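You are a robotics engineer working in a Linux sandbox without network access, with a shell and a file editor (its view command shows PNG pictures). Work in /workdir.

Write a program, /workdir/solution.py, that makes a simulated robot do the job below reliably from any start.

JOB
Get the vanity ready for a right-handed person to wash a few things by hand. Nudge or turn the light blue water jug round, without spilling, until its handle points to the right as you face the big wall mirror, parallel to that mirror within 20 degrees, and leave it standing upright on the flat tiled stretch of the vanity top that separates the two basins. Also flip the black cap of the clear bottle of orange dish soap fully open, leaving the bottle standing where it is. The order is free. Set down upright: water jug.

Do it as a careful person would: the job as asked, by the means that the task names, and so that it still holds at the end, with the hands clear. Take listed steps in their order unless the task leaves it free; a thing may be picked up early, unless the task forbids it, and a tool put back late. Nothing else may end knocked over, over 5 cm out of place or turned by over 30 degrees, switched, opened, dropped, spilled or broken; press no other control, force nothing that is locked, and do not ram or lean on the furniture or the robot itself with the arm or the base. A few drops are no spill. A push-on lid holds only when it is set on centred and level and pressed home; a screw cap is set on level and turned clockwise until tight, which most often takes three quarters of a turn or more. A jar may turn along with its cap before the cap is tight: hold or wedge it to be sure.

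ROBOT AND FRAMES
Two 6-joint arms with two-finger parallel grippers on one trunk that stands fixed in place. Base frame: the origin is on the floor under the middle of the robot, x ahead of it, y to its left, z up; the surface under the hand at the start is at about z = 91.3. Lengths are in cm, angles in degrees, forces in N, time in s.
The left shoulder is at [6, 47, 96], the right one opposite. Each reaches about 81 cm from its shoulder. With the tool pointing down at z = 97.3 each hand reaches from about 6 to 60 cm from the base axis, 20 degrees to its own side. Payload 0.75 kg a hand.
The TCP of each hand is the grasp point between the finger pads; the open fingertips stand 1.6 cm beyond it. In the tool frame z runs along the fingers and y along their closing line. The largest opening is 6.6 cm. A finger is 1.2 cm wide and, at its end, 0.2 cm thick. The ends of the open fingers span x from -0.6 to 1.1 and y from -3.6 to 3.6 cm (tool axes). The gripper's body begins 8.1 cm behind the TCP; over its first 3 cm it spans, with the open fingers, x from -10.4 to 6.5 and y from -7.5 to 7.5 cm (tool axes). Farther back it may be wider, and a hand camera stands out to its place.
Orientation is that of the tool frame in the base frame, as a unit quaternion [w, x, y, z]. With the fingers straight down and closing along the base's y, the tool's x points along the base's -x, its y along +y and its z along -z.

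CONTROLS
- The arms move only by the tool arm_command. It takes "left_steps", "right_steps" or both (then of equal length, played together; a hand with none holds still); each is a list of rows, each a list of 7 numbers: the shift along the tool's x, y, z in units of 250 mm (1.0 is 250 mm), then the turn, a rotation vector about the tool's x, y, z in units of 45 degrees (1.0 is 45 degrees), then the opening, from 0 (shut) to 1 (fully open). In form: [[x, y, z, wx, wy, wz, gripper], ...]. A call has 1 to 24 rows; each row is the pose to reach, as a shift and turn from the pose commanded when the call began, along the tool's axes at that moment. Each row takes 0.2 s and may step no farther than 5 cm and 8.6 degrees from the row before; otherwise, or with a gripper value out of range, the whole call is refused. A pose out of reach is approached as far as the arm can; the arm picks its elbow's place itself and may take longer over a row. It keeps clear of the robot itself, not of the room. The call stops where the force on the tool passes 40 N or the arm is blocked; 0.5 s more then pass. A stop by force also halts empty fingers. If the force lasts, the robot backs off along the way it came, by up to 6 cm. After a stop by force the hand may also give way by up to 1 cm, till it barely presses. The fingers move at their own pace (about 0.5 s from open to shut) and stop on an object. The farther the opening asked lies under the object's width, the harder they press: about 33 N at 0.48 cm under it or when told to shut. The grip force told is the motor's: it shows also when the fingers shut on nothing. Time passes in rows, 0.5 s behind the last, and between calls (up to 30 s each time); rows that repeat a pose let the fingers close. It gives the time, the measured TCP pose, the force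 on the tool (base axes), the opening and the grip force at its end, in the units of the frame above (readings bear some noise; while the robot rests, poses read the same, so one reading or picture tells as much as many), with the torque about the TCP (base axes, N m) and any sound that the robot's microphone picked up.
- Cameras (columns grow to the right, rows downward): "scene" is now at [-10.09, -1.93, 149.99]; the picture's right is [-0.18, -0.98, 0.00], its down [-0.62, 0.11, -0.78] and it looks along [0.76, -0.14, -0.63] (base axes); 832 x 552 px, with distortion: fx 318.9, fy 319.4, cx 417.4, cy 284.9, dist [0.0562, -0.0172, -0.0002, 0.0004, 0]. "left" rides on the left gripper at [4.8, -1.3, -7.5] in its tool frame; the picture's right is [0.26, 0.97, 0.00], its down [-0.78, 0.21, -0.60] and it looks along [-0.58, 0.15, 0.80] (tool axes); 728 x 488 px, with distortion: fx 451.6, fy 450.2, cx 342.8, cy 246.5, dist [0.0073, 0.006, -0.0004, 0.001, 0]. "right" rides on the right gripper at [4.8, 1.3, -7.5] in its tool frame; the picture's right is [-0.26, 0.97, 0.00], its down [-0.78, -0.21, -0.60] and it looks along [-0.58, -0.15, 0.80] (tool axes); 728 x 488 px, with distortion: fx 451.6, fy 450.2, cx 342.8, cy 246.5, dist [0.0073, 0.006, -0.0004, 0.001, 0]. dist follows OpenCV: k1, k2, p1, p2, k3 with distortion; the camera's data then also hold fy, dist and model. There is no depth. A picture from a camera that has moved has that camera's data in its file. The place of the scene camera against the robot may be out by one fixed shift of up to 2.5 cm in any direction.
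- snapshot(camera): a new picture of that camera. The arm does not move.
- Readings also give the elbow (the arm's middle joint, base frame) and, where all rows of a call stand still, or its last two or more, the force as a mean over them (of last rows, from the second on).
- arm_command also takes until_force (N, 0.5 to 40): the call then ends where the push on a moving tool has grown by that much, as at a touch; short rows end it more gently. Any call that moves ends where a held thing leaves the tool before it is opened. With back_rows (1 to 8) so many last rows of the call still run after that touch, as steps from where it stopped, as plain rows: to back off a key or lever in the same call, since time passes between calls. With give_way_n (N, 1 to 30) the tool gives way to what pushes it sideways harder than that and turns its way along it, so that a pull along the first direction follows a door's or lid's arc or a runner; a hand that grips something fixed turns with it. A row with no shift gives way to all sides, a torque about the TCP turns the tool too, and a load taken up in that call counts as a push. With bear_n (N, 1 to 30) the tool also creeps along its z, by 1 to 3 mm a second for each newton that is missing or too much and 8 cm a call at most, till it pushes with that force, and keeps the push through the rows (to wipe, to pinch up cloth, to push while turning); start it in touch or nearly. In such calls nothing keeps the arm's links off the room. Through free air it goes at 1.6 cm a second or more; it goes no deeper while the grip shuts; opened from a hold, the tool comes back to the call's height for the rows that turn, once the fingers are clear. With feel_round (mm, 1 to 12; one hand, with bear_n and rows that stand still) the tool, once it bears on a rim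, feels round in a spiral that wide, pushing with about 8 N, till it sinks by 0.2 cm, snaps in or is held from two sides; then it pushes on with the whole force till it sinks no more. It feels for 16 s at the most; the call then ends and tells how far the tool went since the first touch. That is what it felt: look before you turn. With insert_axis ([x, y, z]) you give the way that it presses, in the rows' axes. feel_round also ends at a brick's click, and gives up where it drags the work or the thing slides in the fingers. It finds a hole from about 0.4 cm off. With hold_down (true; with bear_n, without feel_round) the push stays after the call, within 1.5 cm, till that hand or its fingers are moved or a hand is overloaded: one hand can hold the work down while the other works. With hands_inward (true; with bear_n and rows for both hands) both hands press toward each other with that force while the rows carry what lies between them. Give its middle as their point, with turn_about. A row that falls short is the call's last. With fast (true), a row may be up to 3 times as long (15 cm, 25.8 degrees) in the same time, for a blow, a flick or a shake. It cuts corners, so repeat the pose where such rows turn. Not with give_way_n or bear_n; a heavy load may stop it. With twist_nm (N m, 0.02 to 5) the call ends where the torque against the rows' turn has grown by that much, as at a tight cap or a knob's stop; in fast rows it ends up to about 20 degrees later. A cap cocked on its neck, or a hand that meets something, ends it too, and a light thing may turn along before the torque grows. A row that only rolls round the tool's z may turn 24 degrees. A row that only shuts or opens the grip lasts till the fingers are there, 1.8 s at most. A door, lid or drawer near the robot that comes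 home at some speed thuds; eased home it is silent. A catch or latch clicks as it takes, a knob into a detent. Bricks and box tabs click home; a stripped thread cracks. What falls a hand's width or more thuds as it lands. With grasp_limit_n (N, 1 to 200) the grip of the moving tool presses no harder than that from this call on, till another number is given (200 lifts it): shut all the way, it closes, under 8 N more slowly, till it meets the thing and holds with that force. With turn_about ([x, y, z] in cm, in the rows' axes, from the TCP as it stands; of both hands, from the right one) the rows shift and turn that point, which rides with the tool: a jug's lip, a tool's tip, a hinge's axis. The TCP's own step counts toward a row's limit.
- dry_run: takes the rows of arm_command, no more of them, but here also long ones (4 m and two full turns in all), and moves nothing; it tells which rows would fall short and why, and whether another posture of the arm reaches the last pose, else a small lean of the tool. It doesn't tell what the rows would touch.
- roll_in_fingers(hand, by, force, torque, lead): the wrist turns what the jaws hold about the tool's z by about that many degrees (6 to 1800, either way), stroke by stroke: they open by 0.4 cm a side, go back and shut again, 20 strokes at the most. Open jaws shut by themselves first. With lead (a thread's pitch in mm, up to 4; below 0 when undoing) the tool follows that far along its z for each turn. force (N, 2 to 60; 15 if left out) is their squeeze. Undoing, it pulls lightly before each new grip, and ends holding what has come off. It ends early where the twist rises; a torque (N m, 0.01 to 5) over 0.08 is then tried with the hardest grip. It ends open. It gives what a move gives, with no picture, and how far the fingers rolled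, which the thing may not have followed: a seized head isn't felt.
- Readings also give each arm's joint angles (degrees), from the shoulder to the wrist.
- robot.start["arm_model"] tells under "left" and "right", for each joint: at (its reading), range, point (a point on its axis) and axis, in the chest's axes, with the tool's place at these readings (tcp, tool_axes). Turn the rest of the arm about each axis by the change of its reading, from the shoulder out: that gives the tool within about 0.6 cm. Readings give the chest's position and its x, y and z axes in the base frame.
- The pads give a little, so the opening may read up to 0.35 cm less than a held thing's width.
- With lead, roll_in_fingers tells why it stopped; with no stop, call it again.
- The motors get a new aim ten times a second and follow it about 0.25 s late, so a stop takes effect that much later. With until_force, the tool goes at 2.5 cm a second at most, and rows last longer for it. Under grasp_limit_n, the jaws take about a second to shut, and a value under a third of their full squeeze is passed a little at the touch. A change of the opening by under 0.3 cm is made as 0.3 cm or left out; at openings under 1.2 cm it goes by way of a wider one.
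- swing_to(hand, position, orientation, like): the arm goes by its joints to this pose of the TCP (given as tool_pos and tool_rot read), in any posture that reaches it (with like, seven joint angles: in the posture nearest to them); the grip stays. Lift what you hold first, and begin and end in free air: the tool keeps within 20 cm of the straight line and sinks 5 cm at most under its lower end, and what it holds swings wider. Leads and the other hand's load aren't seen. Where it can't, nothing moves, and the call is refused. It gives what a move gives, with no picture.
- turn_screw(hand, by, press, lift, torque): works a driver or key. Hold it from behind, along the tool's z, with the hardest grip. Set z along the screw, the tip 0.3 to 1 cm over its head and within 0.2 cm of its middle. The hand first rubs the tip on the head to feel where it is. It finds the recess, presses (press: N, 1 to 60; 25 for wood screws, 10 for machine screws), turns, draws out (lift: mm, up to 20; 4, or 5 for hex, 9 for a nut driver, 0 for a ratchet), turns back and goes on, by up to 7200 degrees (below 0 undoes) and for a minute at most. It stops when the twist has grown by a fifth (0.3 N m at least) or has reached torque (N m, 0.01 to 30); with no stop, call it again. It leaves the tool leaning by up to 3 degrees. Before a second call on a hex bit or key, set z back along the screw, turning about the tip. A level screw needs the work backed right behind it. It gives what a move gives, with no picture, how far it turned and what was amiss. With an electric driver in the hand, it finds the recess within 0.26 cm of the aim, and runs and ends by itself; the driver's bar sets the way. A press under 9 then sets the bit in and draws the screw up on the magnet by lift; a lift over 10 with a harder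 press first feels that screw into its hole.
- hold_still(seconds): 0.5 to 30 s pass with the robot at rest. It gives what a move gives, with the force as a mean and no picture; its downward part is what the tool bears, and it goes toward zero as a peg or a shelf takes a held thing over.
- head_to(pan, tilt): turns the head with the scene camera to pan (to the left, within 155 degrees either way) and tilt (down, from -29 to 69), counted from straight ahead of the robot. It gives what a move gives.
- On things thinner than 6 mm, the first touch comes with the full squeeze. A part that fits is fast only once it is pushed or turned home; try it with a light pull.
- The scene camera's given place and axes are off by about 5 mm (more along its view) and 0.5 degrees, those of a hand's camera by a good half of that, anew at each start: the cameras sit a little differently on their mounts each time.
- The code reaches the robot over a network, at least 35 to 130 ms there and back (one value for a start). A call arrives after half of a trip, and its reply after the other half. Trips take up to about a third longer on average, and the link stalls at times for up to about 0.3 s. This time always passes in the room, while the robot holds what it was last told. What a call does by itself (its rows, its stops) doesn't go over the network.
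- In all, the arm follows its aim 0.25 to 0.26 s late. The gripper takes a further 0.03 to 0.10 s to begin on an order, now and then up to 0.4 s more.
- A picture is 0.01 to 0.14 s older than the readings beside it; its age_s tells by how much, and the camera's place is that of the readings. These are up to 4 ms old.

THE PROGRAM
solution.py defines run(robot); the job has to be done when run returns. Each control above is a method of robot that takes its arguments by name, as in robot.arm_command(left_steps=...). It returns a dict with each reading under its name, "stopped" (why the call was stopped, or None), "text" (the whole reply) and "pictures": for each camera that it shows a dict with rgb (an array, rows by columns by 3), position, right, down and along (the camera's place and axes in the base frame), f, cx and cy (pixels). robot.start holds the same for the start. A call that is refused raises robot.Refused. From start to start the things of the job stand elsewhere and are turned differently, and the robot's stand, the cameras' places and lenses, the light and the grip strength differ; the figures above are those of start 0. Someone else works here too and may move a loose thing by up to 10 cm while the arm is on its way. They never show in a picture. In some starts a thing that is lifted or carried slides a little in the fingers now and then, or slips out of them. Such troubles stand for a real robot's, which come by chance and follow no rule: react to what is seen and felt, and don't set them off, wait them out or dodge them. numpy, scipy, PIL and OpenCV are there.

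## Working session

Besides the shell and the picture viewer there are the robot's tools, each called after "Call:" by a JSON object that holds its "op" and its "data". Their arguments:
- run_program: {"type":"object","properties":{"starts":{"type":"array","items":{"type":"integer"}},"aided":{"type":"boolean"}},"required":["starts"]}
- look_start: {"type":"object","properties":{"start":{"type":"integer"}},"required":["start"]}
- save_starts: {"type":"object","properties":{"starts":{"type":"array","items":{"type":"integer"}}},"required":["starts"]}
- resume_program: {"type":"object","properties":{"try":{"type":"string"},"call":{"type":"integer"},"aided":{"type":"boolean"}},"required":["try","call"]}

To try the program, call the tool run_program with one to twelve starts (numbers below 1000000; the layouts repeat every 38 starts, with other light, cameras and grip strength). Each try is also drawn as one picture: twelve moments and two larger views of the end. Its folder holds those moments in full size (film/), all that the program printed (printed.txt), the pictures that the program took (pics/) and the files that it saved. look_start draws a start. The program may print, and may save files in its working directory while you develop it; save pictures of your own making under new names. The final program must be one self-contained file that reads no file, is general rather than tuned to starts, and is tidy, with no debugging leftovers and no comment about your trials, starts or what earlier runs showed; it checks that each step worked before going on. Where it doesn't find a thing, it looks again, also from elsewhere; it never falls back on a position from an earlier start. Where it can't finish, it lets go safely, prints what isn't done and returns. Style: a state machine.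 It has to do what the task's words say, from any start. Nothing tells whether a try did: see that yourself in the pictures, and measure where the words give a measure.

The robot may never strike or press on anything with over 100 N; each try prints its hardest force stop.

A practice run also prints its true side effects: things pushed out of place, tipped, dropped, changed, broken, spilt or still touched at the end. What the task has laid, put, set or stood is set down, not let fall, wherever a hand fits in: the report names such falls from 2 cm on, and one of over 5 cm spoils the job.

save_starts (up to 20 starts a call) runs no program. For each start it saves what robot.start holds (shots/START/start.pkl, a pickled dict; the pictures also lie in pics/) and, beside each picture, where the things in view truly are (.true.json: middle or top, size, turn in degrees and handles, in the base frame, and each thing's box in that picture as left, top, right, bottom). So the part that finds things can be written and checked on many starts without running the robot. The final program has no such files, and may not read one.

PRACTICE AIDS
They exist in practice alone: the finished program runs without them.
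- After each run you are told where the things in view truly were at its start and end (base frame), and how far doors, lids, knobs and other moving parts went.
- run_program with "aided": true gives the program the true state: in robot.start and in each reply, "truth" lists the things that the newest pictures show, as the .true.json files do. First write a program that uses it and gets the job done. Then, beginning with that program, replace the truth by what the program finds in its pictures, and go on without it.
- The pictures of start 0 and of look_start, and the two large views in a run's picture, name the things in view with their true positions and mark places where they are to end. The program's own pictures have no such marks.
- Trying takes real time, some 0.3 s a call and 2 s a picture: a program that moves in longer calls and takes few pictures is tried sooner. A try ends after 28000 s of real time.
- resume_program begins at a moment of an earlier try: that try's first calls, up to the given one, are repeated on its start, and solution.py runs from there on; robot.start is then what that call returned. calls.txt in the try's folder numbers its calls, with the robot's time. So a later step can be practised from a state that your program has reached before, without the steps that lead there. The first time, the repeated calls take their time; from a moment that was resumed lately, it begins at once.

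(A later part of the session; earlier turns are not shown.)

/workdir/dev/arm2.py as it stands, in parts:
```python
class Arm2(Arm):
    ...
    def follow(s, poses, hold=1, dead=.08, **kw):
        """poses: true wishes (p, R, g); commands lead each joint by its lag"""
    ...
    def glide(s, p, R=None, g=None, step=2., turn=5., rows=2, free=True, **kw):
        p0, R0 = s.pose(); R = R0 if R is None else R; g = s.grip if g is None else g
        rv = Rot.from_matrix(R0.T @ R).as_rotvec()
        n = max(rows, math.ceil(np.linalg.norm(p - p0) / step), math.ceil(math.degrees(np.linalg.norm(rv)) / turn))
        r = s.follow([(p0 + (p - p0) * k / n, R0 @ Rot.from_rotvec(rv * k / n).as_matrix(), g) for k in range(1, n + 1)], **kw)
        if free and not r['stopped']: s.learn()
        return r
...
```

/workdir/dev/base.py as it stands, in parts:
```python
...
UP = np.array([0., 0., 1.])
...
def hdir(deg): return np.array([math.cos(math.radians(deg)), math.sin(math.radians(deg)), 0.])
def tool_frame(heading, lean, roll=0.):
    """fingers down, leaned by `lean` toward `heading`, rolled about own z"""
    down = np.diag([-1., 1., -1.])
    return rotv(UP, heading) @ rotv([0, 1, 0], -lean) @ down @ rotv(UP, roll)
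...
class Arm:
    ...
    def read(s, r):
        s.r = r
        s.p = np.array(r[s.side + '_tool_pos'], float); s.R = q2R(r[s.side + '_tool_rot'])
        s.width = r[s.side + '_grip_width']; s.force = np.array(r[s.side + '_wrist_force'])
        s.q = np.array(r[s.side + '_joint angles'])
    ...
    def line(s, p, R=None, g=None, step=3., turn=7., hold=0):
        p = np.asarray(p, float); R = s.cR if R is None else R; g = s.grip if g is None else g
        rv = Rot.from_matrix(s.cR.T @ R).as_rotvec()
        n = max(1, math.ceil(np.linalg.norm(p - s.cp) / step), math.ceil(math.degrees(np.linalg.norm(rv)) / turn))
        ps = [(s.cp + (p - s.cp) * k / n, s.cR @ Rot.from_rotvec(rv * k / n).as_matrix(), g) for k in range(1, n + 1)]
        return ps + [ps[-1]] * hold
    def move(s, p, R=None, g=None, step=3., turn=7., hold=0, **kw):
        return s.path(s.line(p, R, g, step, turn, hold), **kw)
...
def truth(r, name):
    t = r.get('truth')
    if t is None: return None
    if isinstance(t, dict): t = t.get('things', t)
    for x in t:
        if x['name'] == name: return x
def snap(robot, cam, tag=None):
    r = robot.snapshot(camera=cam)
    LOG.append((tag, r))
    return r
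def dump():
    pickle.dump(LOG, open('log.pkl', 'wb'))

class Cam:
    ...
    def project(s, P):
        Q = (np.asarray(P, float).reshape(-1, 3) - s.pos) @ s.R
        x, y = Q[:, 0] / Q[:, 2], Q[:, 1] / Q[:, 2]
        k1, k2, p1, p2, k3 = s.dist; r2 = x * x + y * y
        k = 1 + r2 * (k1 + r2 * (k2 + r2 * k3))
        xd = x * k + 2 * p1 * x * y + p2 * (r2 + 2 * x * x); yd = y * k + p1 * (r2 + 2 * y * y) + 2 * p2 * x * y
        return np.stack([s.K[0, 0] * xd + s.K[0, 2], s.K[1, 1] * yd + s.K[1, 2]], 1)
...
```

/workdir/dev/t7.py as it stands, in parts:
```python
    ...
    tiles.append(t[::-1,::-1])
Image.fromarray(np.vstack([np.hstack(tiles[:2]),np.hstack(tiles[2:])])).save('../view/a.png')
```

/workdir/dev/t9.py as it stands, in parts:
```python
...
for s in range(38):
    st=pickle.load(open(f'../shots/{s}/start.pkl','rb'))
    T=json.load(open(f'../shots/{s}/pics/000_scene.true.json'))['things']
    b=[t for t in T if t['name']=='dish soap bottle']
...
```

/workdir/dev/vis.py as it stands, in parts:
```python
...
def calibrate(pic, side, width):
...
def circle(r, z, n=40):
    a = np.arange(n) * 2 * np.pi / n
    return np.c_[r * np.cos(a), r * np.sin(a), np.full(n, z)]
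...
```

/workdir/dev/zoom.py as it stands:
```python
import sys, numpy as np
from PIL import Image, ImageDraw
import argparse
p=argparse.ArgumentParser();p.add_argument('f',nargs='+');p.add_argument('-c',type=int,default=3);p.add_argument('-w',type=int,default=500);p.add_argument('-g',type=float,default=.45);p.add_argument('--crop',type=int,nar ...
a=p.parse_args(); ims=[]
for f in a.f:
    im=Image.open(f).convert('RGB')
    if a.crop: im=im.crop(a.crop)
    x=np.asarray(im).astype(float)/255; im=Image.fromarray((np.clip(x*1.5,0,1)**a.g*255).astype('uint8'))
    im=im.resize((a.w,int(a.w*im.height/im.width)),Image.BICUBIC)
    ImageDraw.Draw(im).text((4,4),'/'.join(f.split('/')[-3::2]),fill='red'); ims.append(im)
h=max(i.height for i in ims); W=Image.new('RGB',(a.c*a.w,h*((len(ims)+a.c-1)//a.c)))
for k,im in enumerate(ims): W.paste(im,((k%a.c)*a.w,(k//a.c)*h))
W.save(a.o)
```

View /workdir/view/a.png

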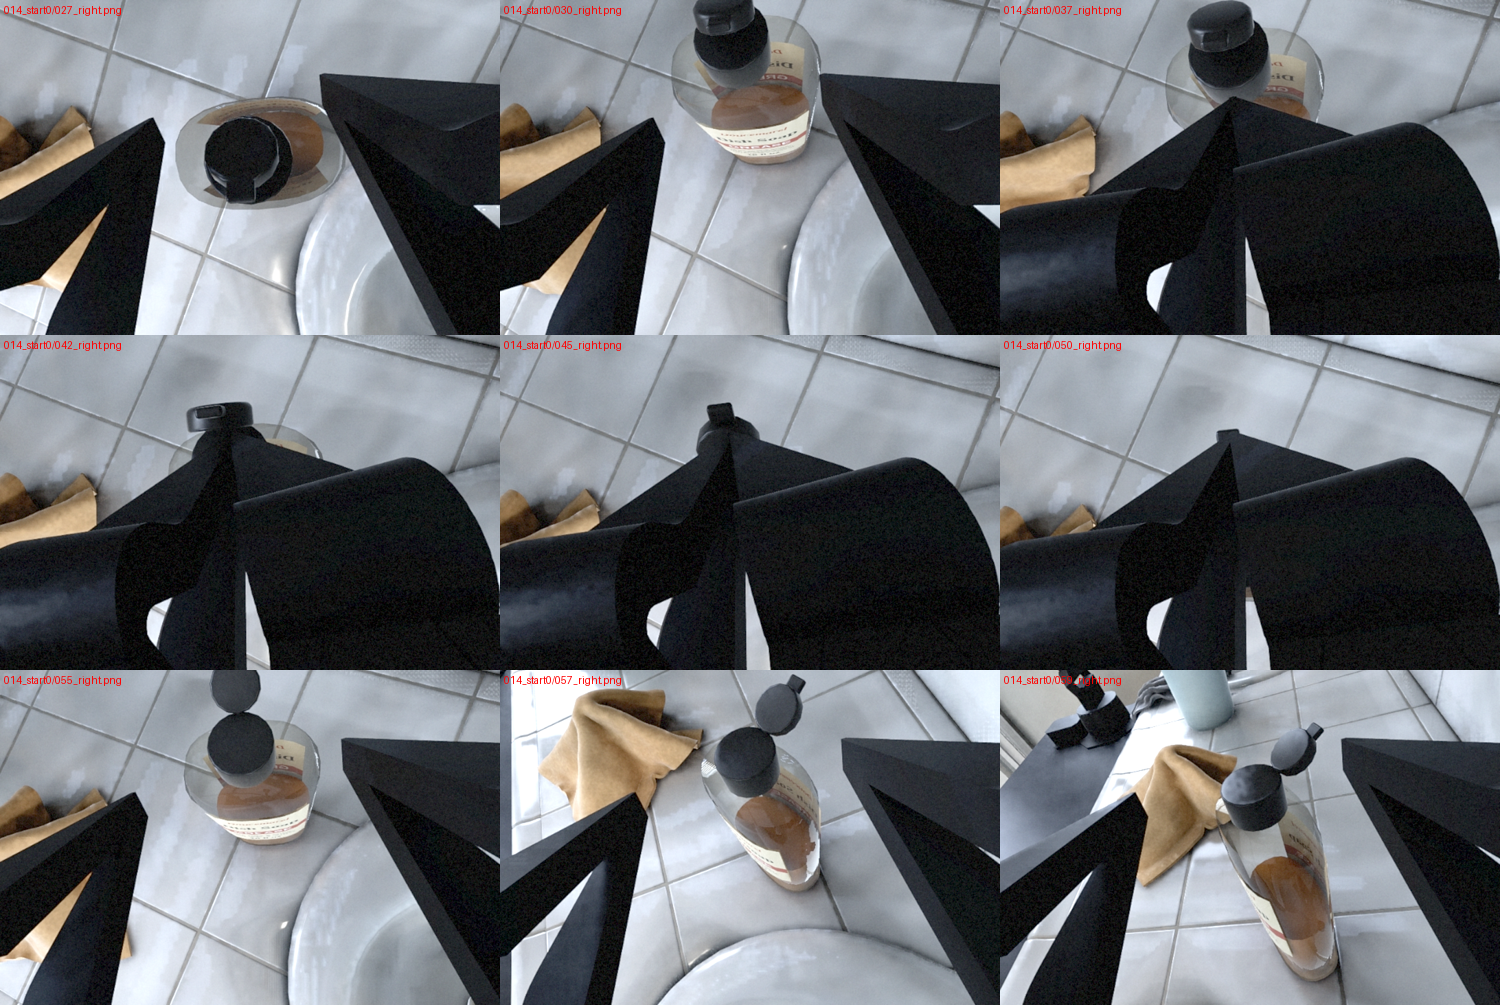

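```bash
cd /workdir; python3 - <<'EOF'
import json,pickle,numpy as np
for s in range(38):
    T={t['name']:t for t in json.load(open(f'shots/{s}/pics/000_scene.true.json'))['things']}
    st=pickle.load(open(f'shots/{s}/start.pkl','rb'))
    j=T.get('water jug'); b=T['dish soap bottle']
    off=np.array(b['centre'][:2])-[57.8,-26.2]
    c=np.array(j['centre'][:2]); a=np.radians(j['yaw'])
    print(s,'jug',c,j['yaw'],'room',(c-off).round(1),'off',off.round(1),'reach',round(np.hypot(*(c-[6,47])),1),'box',j['box'],st['head pan, tilt'],round(st['pictures']['scene']['f']), [n for n in T if 'cloth' in n and n[0]=='o' and print(end='') is None and False])
EOF
```

```text
0 jug [43.4 22.8] 104.0 room [43.4 22.8] off [0. 0.] reach 44.5 box [205, 288, 298, 369] [-10.3, 39.0] 319 []
1 jug [47.8 15.9] -160.0 room [42.8 20.9] off [ 5. -5.] reach 52.1 box [194, 285, 275, 371] [-15.5, 37.1] 356 []
2 jug [40.  10.9] 171.0 room [40.  15.9] off [ 0. -5.] reach 49.6 box [357, 246, 418, 338] [6.1, 41.9] 373 []
3 jug [32.4 16.3] -13.0 room [32.4 16.3] off [0. 0.] reach 40.5 box [308, 282, 379, 377] [6.2, 42.5] 355 []
4 jug [32.3 19.6] -138.0 room [32.3 24.6] off [ 0. -5.] reach 38.0 box [225, 288, 312, 388] [-3.4, 40.4] 383 []
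5 jug [31.5 19.7] 62.0 room [31.5 19.7] off [0. 0.] reach 37.4 box [334, 267, 413, 370] [11.8, 44.6] 396 []
6 jug [46.6 17.8] 116.0 room [46.6 22.8] off [ 0. -5.] reach 50.0 box [308, 282, 377, 352] [-0.2, 35.9] 311 []
7 jug [43.3 17.8] -145.0 room [43.3 17.8] off [0. 0.] reach 47.4 box [356, 242, 413, 322] [9.7, 40.5] 351 []
8 jug [34.9  9.7] -25.0 room [34.9 14.7] off [ 0. -5.] reach 47.2 box [304, 273, 379, 373] [-1.7, 43.5] 375 []
9 jug [36.9 17.6] -36.0 room [36.9 22.6] off [ 0. -5.] reach 42.7 box [191, 340, 287, 441] [-10.7, 34.3] 345 []
10 jug [49.9 24.5] 145.0 room [49.9 24.5] off [0. 0.] reach 49.3 box [334, 205, 399, 283] [11.0, 43.3] 363 []
11 jug [38.6  8.9] 19.0 room [33.6 13.9] off [ 5. -5.] reach 50.1 box [300, 271, 371, 364] [-5.0, 42.5] 369 []
12 jug [45.  15.3] 19.0 room [40.  15.3] off [5. 0.] reach 50.3 box [222, 300, 305, 400] [-9.9, 36.8] 394 []
13 jug [51.8 24.2] -4.0 room [51.8 24.2] off [0. 0.] reach 51.2 box [295, 220, 363, 312] [6.1, 41.1] 413 []
14 jug [36.3 10.1] 135.0 room [31.3 20.1] off [  5. -10.] reach 47.7 box [293, 294, 376, 391] [-5.6, 38.0] 388 []
15 jug [49.  11.6] -49.0 room [49.  16.6] off [ 0. -5.] reach 55.7 box [306, 176, 376, 255] [-3.2, 50.6] 332 []
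16 jug [52.2 19.4] 89.0 room [52.2 24.4] off [ 0. -5.] reach 53.8 box [228, 278, 308, 351] [-14.3, 36.9] 314 []
17 jug [40.5 12.9] -22.0 room [40.5 12.9] off [0. 0.] reach 48.5 box [327, 292, 397, 391] [4.8, 37.3] 401 []
18 jug [33.4  8.9] 25.0 room [33.4 13.9] off [ 0. -5.] reach 46.9 box [256, 241, 342, 345] [-10.0, 48.4] 387 []
19 jug [52.6 18.1] -138.0 room [47.6 23.1] off [ 5. -5.] reach 54.8 box [340, 222, 396, 300] [6.2, 40.3] 374 []
20 jug [35.4 13.4] 85.0 room [35.4 18.4] off [ 0. -5.] reach 44.6 box [308, 240, 388, 320] [-2.2, 46.9] 316 []
21 jug [48.9 15.2] 129.0 room [43.9 15.2] off [5. 0.] reach 53.4 box [252, 264, 329, 343] [-10.4, 38.2] 342 []
22 jug [41.7 16.7] 92.0 room [36.7 21.7] off [ 5. -5.] reach 46.8 box [215, 317, 316, 415] [-10.2, 34.7] 386 []
23 jug [35.2 21.4] -22.0 room [35.2 16.4] off [0. 5.] reach 38.8 box [312, 216, 385, 309] [10.5, 48.5] 369 []
24 jug [31.1 10.6] 11.0 room [31.1 20.6] off [  0. -10.] reach 44.2 box [287, 251, 369, 359] [-4.7, 47.4] 398 []
25 jug [33.7 13.1] -130.0 room [33.7 18.1] off [ 0. -5.] reach 43.8 box [312, 228, 394, 326] [4.4, 46.3] 386 []
26 jug [45.1 11.1] 87.0 room [40.1 16.1] off [ 5. -5.] reach 53.1 box [276, 242, 366, 332] [-7.8, 42.0] 384 []
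27 jug [51.9 14.9] 57.0 room [51.9 19.9] off [ 0. -5.] reach 56.0 box [261, 185, 334, 269] [-7.4, 47.7] 369 []
28 jug [46.4 20.6] -176.0 room [46.4 15.6] off [0. 5.] reach 48.3 box [247, 183, 320, 273] [-5.8, 48.7] 350 []
29 jug [35.1 23.8] 29.0 room [35.1 23.8] off [0. 0.] reach 37.2 box [298, 211, 373, 309] [8.6, 49.7] 383 []
30 jug [52.3 16.8] 135.0 room [52.3 16.8] off [0. 0.] reach 55.3 box [353, 239, 419, 316] [8.2, 39.5] 358 []
31 jug [49.3 12.4] 170.0 room [49.3 17.4] off [ 0. -5.] reach 55.4 box [283, 222, 351, 316] [-5.8, 41.2] 408 []
32 jug [51.2 11. ] 126.0 room [51.2 16. ] off [ 0. -5.] reach 57.8 box [330, 260, 396, 333] [0.5, 37.2] 345 []
33 jug [47.8  7.5] -5.0 room [47.8 12.5] off [ 0. -5.] reach 57.5 box [197, 258, 289, 365] [-16.3, 40.4] 422 []
34 jug [39.4 18.7] -34.0 room [39.4 23.7] off [ 0. -5.] reach 43.8 box [264, 325, 336, 408] [-5.5, 33.2] 314 []
35 jug [54.4 16.2] 2.0 room [54.4 26.2] off [  0. -10.] reach 57.4 box [250, 252, 323, 343] [-7.5, 38.7] 406 []
36 jug [49.5 17.9] 163.0 room [49.5 22.9] off [ 0. -5.] reach 52.3 box [279, 244, 348, 339] [-2.7, 39.1] 414 []
37 jug [57.8 24. ] 76.0 room [52.8 24. ] off [5. 0.] reach 56.7 box [221, 201, 309, 294] [-3.8, 42.4] 433 []
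```

```bash
cd /workdir; python3 - <<'EOF'
import json,numpy as np
from PIL import Image, ImageDraw
W=Image.new('RGB',(8*190,5*190))
for s in range(38):
    T={t['name']:t for t in json.load(open(f'shots/{s}/pics/000_scene.true.json'))['things']}
    l,t,r,b=T['water jug']['box']; im=Image.open(f'shots/{s}/pics/000_scene.png').convert('RGB')
    cx,cy=(l+r)/2,(t+b)/2; h=95
    c=im.crop((int(cx-h),int(cy-h),int(cx+h),int(cy+h))); ImageDraw.Draw(c).text((2,2),f"{s} {T['water jug']['yaw']}",fill='red')
    W.paste(c,((s%8)*190,(s//8)*190))
W.save('view/a.png')
EOF
```

```text
(no output)
```

View /workdir/view/a.png

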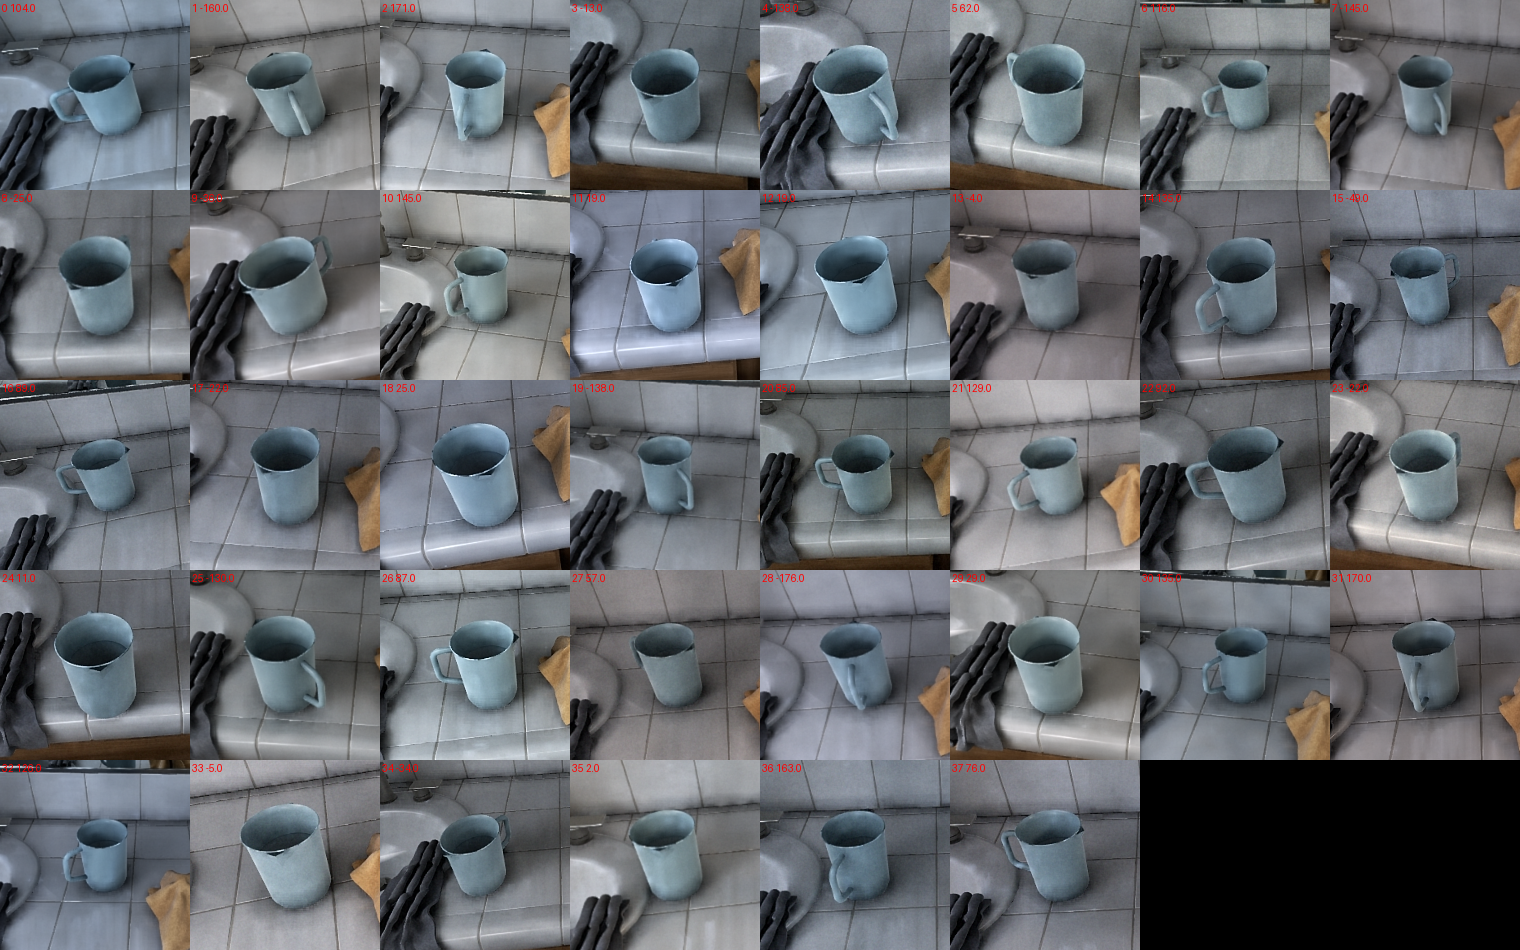

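```bash
cd /workdir/dev; cat > t10.py <<'EOF'
exec(open('base.py').read())
import json
from PIL import Image, ImageDraw
out=[]
for s in (0,4,13,35,29,33):
    st=pickle.load(open(f'../shots/{s}/start.pkl','rb')); c=Cam(st['pictures']['scene'])
    T={t['name']:t for t in json.load(open(f'../shots/{s}/pics/000_scene.true.json'))['things']}
    k=6; xs=np.arange(90,10,-1/k); ys=np.arange(60,-50,-1/k); X,Y=np.meshgrid(xs,ys,indexing='ij')
    uv=c.project(np.stack([X,Y,np.full(X.shape,91.3)],-1)).reshape(*X.shape,2).astype('float32')
    im=cv2.remap(c.rgb,uv[...,0],uv[...,1],cv2.INTER_LINEAR); im=np.clip(im*1.4,0,255).astype('uint8')
    P=lambda p:(int((60-p[1])*k),int((90-p[0])*k))
    for x in range(20,90,10): cv2.putText(im,str(x),P((x,60)),0,.4,(255,0,0)); cv2.line(im,P((x,60)),P((x,57)),(255,0,0))
    for y in range(-40,60,10): cv2.putText(im,str(y),P((11,y)),0,.4,(255,0,0)); cv2.line(im,P((10,y)),P((14,y)),(255,0,0))
    j=T['water jug']; b=np.array(j['centre'])-1.9*hdir(j['yaw']); cv2.circle(im,P(b),int(5.4*k),(255,0,0)); cv2.line(im,P(b),P(b+9.5*hdir(j['yaw'])),(255,0,0))
    cv2.circle(im,P(T['dish soap bottle']['centre']),int(3*k),(255,0,0))
    out.append(im)
Image.fromarray(np.vstack([np.hstack(out[:2]),np.hstack(out[2:4]),np.hstack(out[4:])])).save('../view/a.png')
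EOF
python3 t10.py
```

```text
(no output)
```

View /workdir/view/a.png

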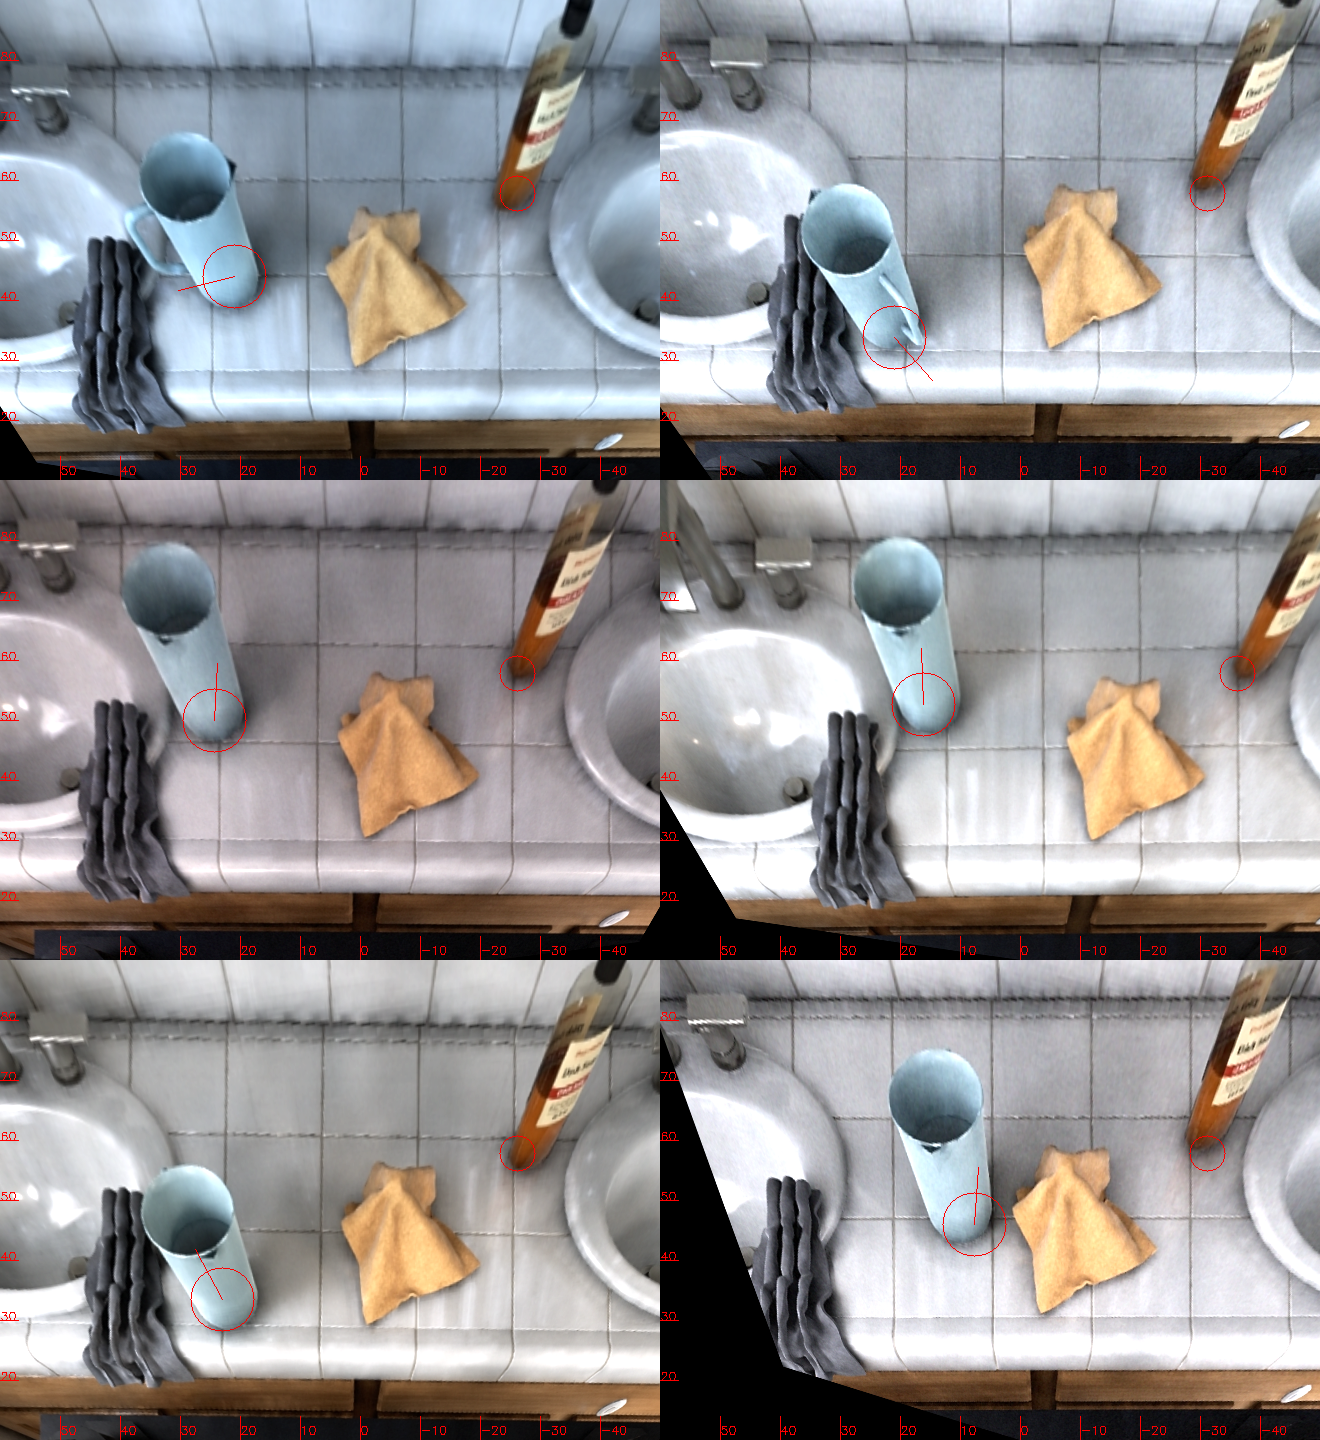

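```bash
cd /workdir/dev; cat > j1.py <<'EOF'
def jstate(A, tag):
    j = truth(A.r, 'water jug')
    p, R = A.pose()
    print(tag, 'p', A.p, 'e', A.p - A.cp, 'head', round(math.degrees(math.atan2(R[1, 1], R[0, 1])), 1), 'w', A.width, 'F', A.force, 'T', A.r['left_torque'], '| jug', j and (j['centre'], j['yaw'], j['tilt']))
def run(robot):
    off, good = calibrate(robot.start['pictures']['left'], 'left', 6.6)
    j = truth(robot.start, 'water jug'); yaw = j['yaw']
    c = np.array(j['centre']) - 1.9 * hdir(yaw); c[2] = 105.4
    A = Arm2(robot, 'left')
    toj = math.degrees(math.atan2(c[1] - 47, c[0] - 6))
    R = tool_frame(toj, 0)
    A.glide(c - 12 * hdir(toj) + 14 * UP, R, step=3); snap(robot, 'left', 'over0')
    R = tool_frame(toj, -15)
    A.glide(c - 12 * hdir(toj) + 12 * UP, R, step=3); snap(robot, 'left', 'over1')
    phi = 50
    def pose(c, phi, dz): return c + 5.25 * hdir(phi) + dz * UP, tool_frame(phi - 90, 0)
    A.glide(*pose(c, phi, 8), step=3); snap(robot, 'left', 'pre8')
    A.glide(*pose(c, phi, 4), step=3); snap(robot, 'left', 'pre4')
    A.glide(*pose(c, phi, -1.5), step=1); snap(robot, 'left', 'in'); jstate(A, 'in')
    A.move(A.cp, g=0, hold=4); jstate(A, 'shut'); snap(robot, 'left', 'shut')
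    for k in range(8):
        A.follow([pose(c, phi + 20.75 * (k + i / 5), -1.5) + (0,) for i in range(1, 6)]); jstate(A, k)
    phi += 166; snap(robot, 'left', 'turned'); snap(robot, 'scene', 'turned')
    for k in range(3):
        c = c + [-2, 0, 0]; A.glide(*pose(c, phi, -1.5), step=.5, free=False); jstate(A, 'drag')
    A.move(A.cp, g=1, hold=4); jstate(A, 'open')
    A.glide(*pose(c, phi, 8), step=2); snap(robot, 'left', 'after'); jstate(A, 'up')
    dump()
EOF
cat base.py kin.py vis.py arm2.py j1.py > ../solution.py
```

```text
(no output)
```

Call:
{"op": "run_program", "data": {"starts": [0], "aided": true}}

```text
start 0: the program ran to its end; ended at 37 s after 28 calls; force stops 0; side effects: none; picture: runs/015_start0/film.png
truly, at the start (base frame, cm): water jug middle [43.4, 22.8, 98.3], turned 104.0 degrees; dish soap bottle lid middle [57.7, -26.2, 110.7], turned to -0.0 degrees (shut 0.0, open 150.0); grey cleaning cloth middle [32.9, 38.7, 92.6], its own corners [[22.5, 30.3, 86.7], [47.0, 33.9, 93.3], [46.7, 41.8, 89.5], [21.3, 46.4, 87.4]], 36% lying open; dish soap bottle middle [57.8, -26.2, 100.8], turned -62.0 degrees; window side drain stopper middle [48.5, 56.5, 80.1], slid to 0.0 (shut 0.0, open 0.8); doorway side drain stopper middle [48.5, -58.0, 80.1], slid to 0.0 (shut 0.0, open 0.8); measuring tub lid middle [32.4, -88.8, 111.8], turned -60.0 degrees; doorway side hot tap middle [68.8, -47.1, 95.9], turned to 0.0 degrees (shut 0.0, open 80.0); window side cold tap middle [68.8, 47.4, 95.9], turned to 0.0 degrees (shut 0.0, open 80.0); measuring tub middle [32.4, -88.8, 101.3], turned -60.0 degrees
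truly, at the end (base frame, cm): water jug middle [36.9, 19.0, 98.3], turned -92.0 degrees; dish soap bottle lid middle [57.7, -26.2, 110.7], turned to -0.0 degrees (shut 0.0, open 150.0); grey cleaning cloth middle [32.9, 38.7, 92.6], its own corners [[22.5, 30.3, 86.7], [47.0, 33.9, 93.3], [46.7, 41.8, 89.5], [21.3, 46.4, 87.4]], 36% lying open; orange cleaning cloth middle [42.7, -5.1, 94.5], its own corners [[39.4, -18.4, 91.6], [54.2, -6.1, 91.6], [48.4, 3.9, 91.6], [29.4, 0.0, 91.6]], 57% lying open; dish soap bottle middle [57.8, -26.2, 100.8], turned -62.0 degrees; doorway side drain stopper middle [48.5, -58.0, 80.1], slid to 0.0 (shut 0.0, open 0.8); measuring tub lid middle [32.4, -88.8, 111.8], turned -60.0 degrees; doorway side hot tap middle [68.8, -47.1, 95.9], turned to 0.0 degrees (shut 0.0, open 80.0); measuring tub middle [32.4, -88.8, 101.3], turned -60.0 degrees
truly, parts that move: dish soap bottle lid turns from 0 (shut) to 150 (open) degrees: -0 at the start, -0 to -0 on the way, -0 at the end; window side drain stopper slides from 0 (shut) to 8 (open) mm: 0 at the start, 0 to 0 on the way, 0 at the end; doorway side drain stopper slides from 0 (shut) to 8 (open) mm: 0 at the start, 0 to 0 on the way, 0 at the end; doorway side hot tap turns from 0 (shut) to 80 (open) degrees: 0 at the start, 0 to 0 on the way, 0 at the end; window side cold tap turns from 0 (shut) to 80 (open) degrees: 0 at the start, 0 to 0 on the way, 0 at the end; window side drain lift rod slides from 0 (shut) to 24 (open) mm: -0 at the start, -0 to -0 on the way, -0 at the end
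IK short 0.263031771784928
IK short 1.7412502108312389
in p [ 47.28  25.02 103.73] e [ 0.26 -0.27 -1.49] head 49.9 w 6.61 F [ 21.7 -12.3   7.4] T [0.22, 0.38, 0.02] | jug ([43.4, 22.8, 98.3], 104.0, 0)
shut p [ 47.3   25.04 103.77] e [ 0.28 -0.25 -1.45] head 49.8 w 0.25 F [16.3 -8.5  2.2] T [0.3, 0.14, 0.03] | jug ([43.6, 23.3, 98.5], 101.0, 2)
0 p [ 45.75  25.86 103.77] e [ 0.43 -0.32 -1.46] head 70.9 w 0.25 F [ 21.7 -11.9   7.4] T [0.35, 0.14, -0.04] | jug ([43.0, 22.9, 98.5], 123.0, 2)
1 p [ 44.    26.21 103.78] e [ 0.63 -0.14 -1.39] head 91.4 w 0.25 F [ 21.  -10.5   3.1] T [0.17, -0.31, -0.05] | jug ([42.4, 22.6, 98.4], 143.0, 1)
2 p [ 42.18  25.82 103.82] e [ 0.67 -0.12 -1.29] head 112.5 w 0.25 F [19.1 -9.5  1.6] T [0.08, -0.31, -0.08] | jug ([42.0, 22.1, 98.3], 164.0, 0)
3 p [ 40.31  24.54 103.86] e [ 0.39 -0.4  -1.22] head 132.3 w 0.25 F [11.  -7.6  0.6] T [-0.25, -0.49, -0.2] | jug ([41.3, 21.0, 98.4], -176.0, 1)
4 p [ 38.91  23.18 104.17] e [-0.3  -0.22  0.1 ] head 152.9 w 0.25 F [-16.2   9.9  -6.3] T [-0.35, -0.38, -0.16] | jug ([40.9, 20.5, 98.6], -155.0, 3)
5 p [ 38.5   21.16 104.36] e [-0.07 -0.25  0.29] head 173.5 w 0.28 F [-11.6   8.3  -6.4] T [-0.68, -0.67, -0.29] | jug ([41.2, 19.5, 98.7], -135.0, 4)
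6 p [ 38.65  19.43 104.55] e [-0.21 -0.26  0.49] head -166.2 w 0.28 F [-11.5   8.4  -4. ] T [-0.66, -0.68, -0.32] | jug ([41.7, 19.0, 98.8], -115.0, 5)
7 p [ 39.61  17.69 104.63] e [-0.07 -0.3   0.57] head -145.4 w 0.28 F [-12.4   8.4  -2.7] T [-0.48, -0.92, -0.36] | jug ([42.6, 18.6, 98.8], -94.0, 6)
drag p [ 38.09  17.98 104.51] e [ 0.8  -0.09 -0.65] head -144.7 w 0.28 F [ 18.2 -13.7   9.7] T [0.44, -0.69, -0.26] | jug ([41.2, 19.0, 98.8], -93.0, 5)
drag p [ 36.09  18.14 104.52] e [ 0.8   0.06 -0.59] head -144.5 w 0.28 F [ 16.3 -12.7   9.2] T [0.5, -0.62, -0.19] | jug ([39.2, 19.1, 98.8], -93.0, 5)
drag p [ 34.03  18.12 104.5 ] e [ 0.74  0.03 -0.56] head -144.1 w 0.28 F [ 15.4 -12.4   8.6] T [0.49, -0.51, -0.18] | jug ([37.1, 19.1, 98.7], -92.0, 4)
open p [ 33.47  17.82 104.36] e [ 0.18 -0.27 -0.7 ] head -143.7 w 6.61 F [ 4.6 -3.5 -1.8] T [-0.32, -0.19, 0.02] | jug ([36.9, 19.0, 98.3], -92.0, 0)
up p [ 33.47  17.93 113.51] e [-0.17 -0.08 -0.05] head -144.2 w 6.61 F [-14.3  12.2 -13.6] T [-0.32, -0.28, 0.03] | jug ([36.9, 19.0, 98.3], -92.0, 0)
```

```bash
cd /workdir; python3 dev/zoom.py -g .9 -w 500 $(ls runs/015_start0/pics/*.png | tail -9)
```

```text
(no output)
```

View /workdir/view/a.png

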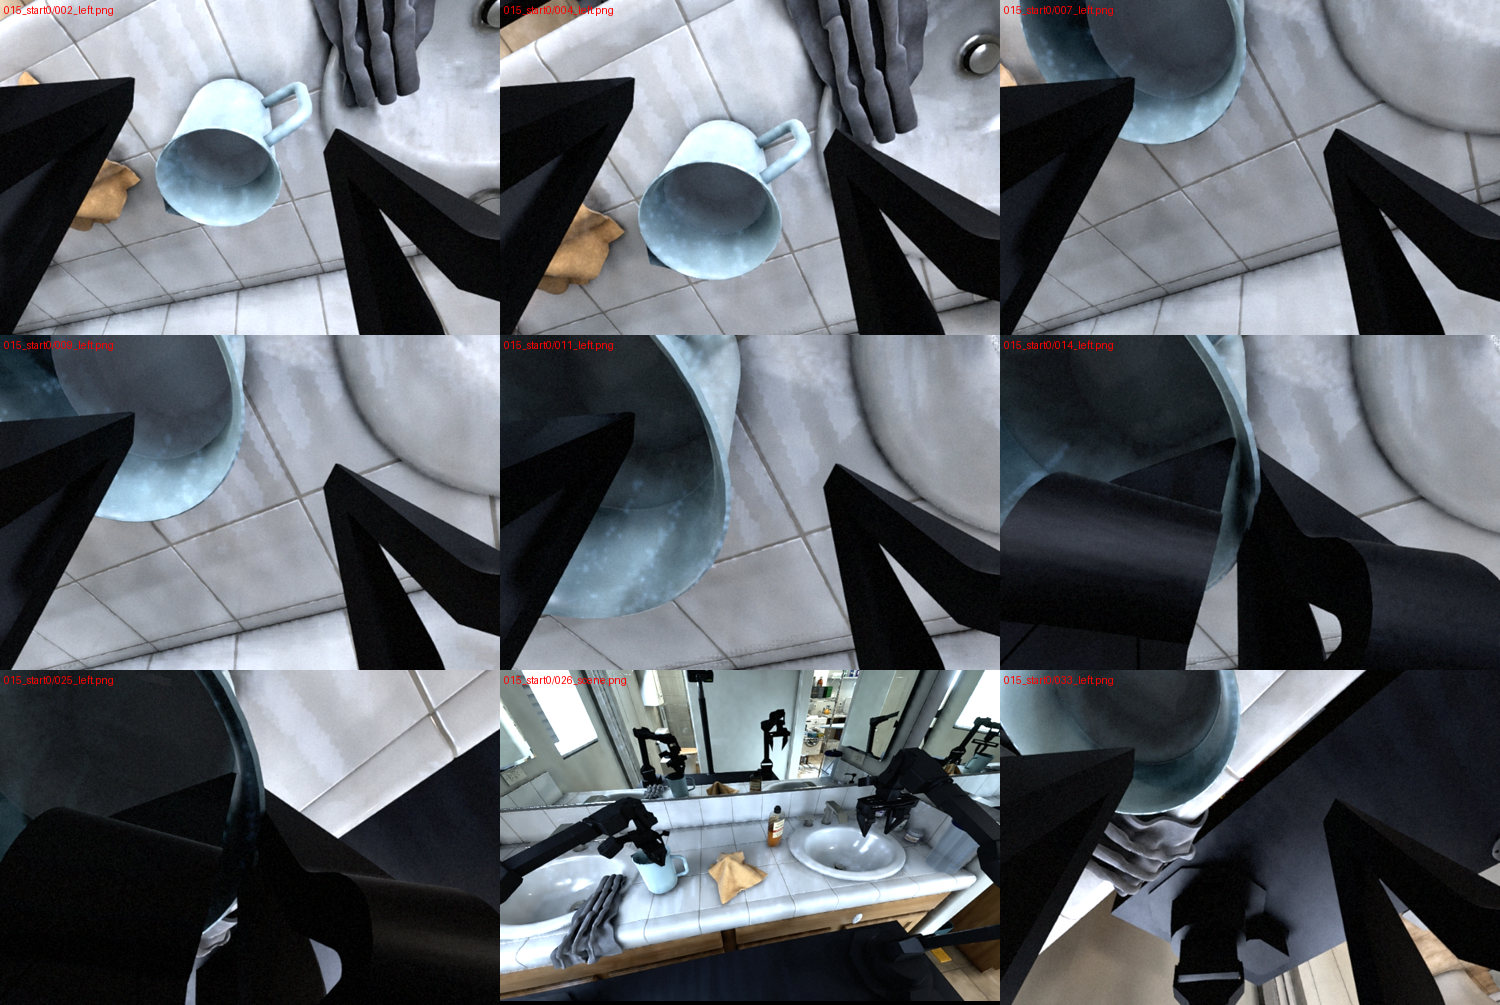

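```bash
cd /workdir/dev; cat > t11.py <<'EOF'
exec(open('base.py').read())
import json
from PIL import Image
LOGD=pickle.load(open('../runs/015_start0/log.pkl','rb'))
pics=[r['pictures']['left'] for t,r in LOGD if t in('over0','over1')]
st=pickle.load(open('../shots/22/start.pkl','rb')); pics.append(st['pictures']['scene'])
st=pickle.load(open('../shots/26/start.pkl','rb')); pics.append(st['pictures']['scene'])
boxes=[(200,90,480,350),(180,150,480,420),(205,305,325,425),(262,228,382,348)]
ims=[]
for p,b in zip(pics,boxes):
    im=Image.fromarray(p['rgb']).crop(b); k=720/im.width; im=im.resize((720,int(im.height*k)),Image.BICUBIC)
    a=np.zeros((720,720,3),'uint8'); a[:im.height]=np.asarray(im)[:720]
    for x in range(b[0]//20*20+20,b[2],20): cv2.putText(a,str(x),(int((x-b[0]+.5)*k)-10,10),0,.35,(255,0,0)); cv2.line(a,(int((x-b[0]+.5)*k),12),(int((x-b[0]+.5)*k),20),(255,0,0))
    for y in range(b[1]//20*20+20,b[3],20): cv2.putText(a,str(y),(0,int((y-b[1]+.5)*k)),0,.35,(255,0,0)); cv2.line(a,(22,int((y-b[1]+.5)*k)),(30,int((y-b[1]+.5)*k)),(255,0,0))
    ims.append(a)
Image.fromarray(np.vstack([np.hstack(ims[:2]),np.hstack(ims[2:])])).save('../view/a.png')
EOF
python3 t11.py
```

```text
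(no output)
```

View /workdir/view/a.png

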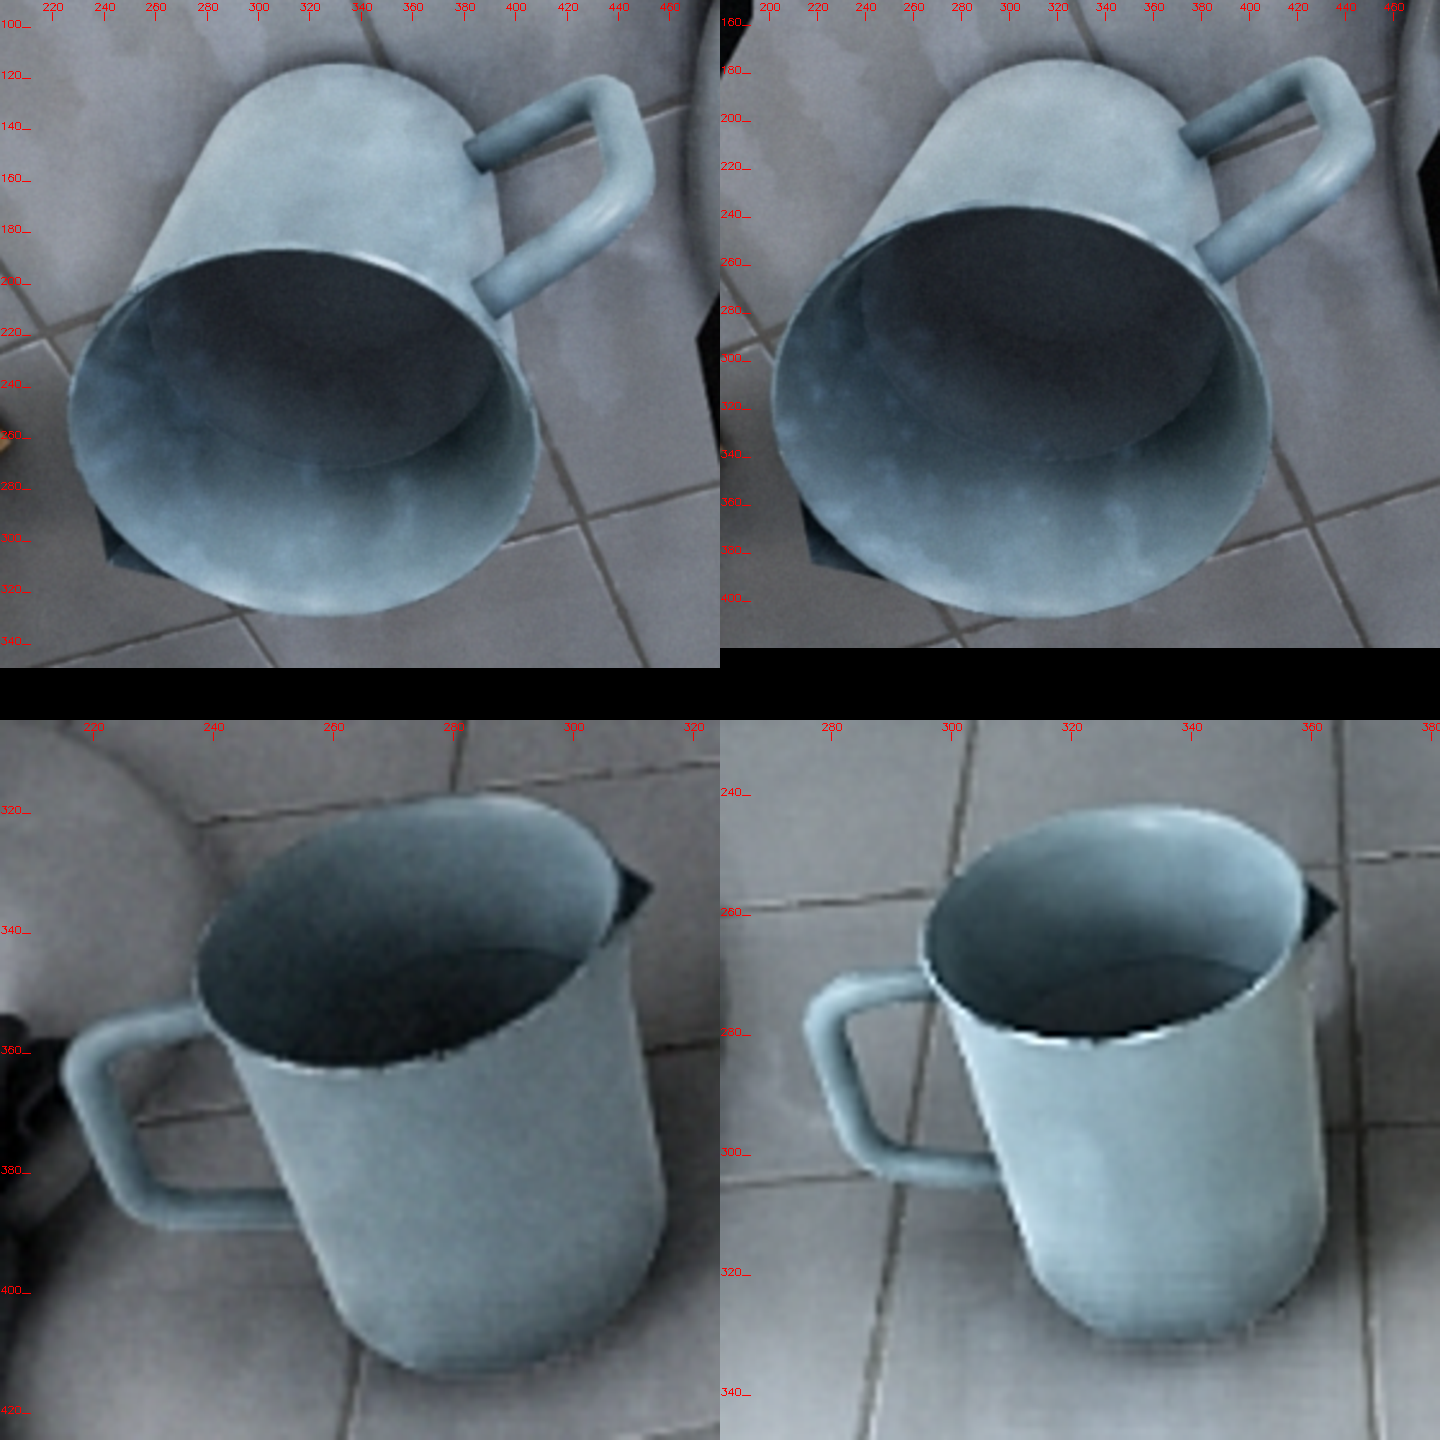

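```bash
cd /workdir/dev; cat > t12.py <<'EOF'
exec(open('base.py').read())
from scipy import ndimage as ndi
import json
from PIL import Image
LOGD=pickle.load(open('../runs/015_start0/log.pkl','rb'))
pics=[r['pictures']['left'] for t,r in LOGD if t in('over0','pre4','after')]
for s in (0,13,29,11,35,5):
    st=pickle.load(open(f'../shots/{s}/start.pkl','rb')); pics.append(st['pictures']['scene'])
ims=[]
for p in pics:
    c=Cam(p)
    L=np.log(cv2.GaussianBlur(c.rgb.astype('float32'),(0,0),1.2)+20)
    f=L@np.array([-1,1.3,-.3],'float32')
    X,Y=np.mgrid[28:75:1.,-30:30:1.]; uv=c.project(np.stack([X,Y,X*0+91.3],-1)); ok=(uv[:,0]>0)&(uv[:,0]<c.rgb.shape[1]-1)&(uv[:,1]>0)&(uv[:,1]<c.rgb.shape[0]-1)
    uv=uv[ok].astype(int); v=f[uv[:,1],uv[:,0]][L[uv[:,1],uv[:,0],1]>np.log(70)]; f-=np.median(v)
    im=cv2.applyColorMap(np.clip(128+f*600,0,255).astype('uint8'),cv2.COLORMAP_JET)[...,::-1]
    ims.append(cv2.resize(im,(520,346),interpolation=cv2.INTER_AREA))
Image.fromarray(np.vstack([np.hstack(ims[i:i+3]) for i in (0,3,6)])).save('../view/a.png')
EOF
python3 t12.py
```

```text
(no output)
```

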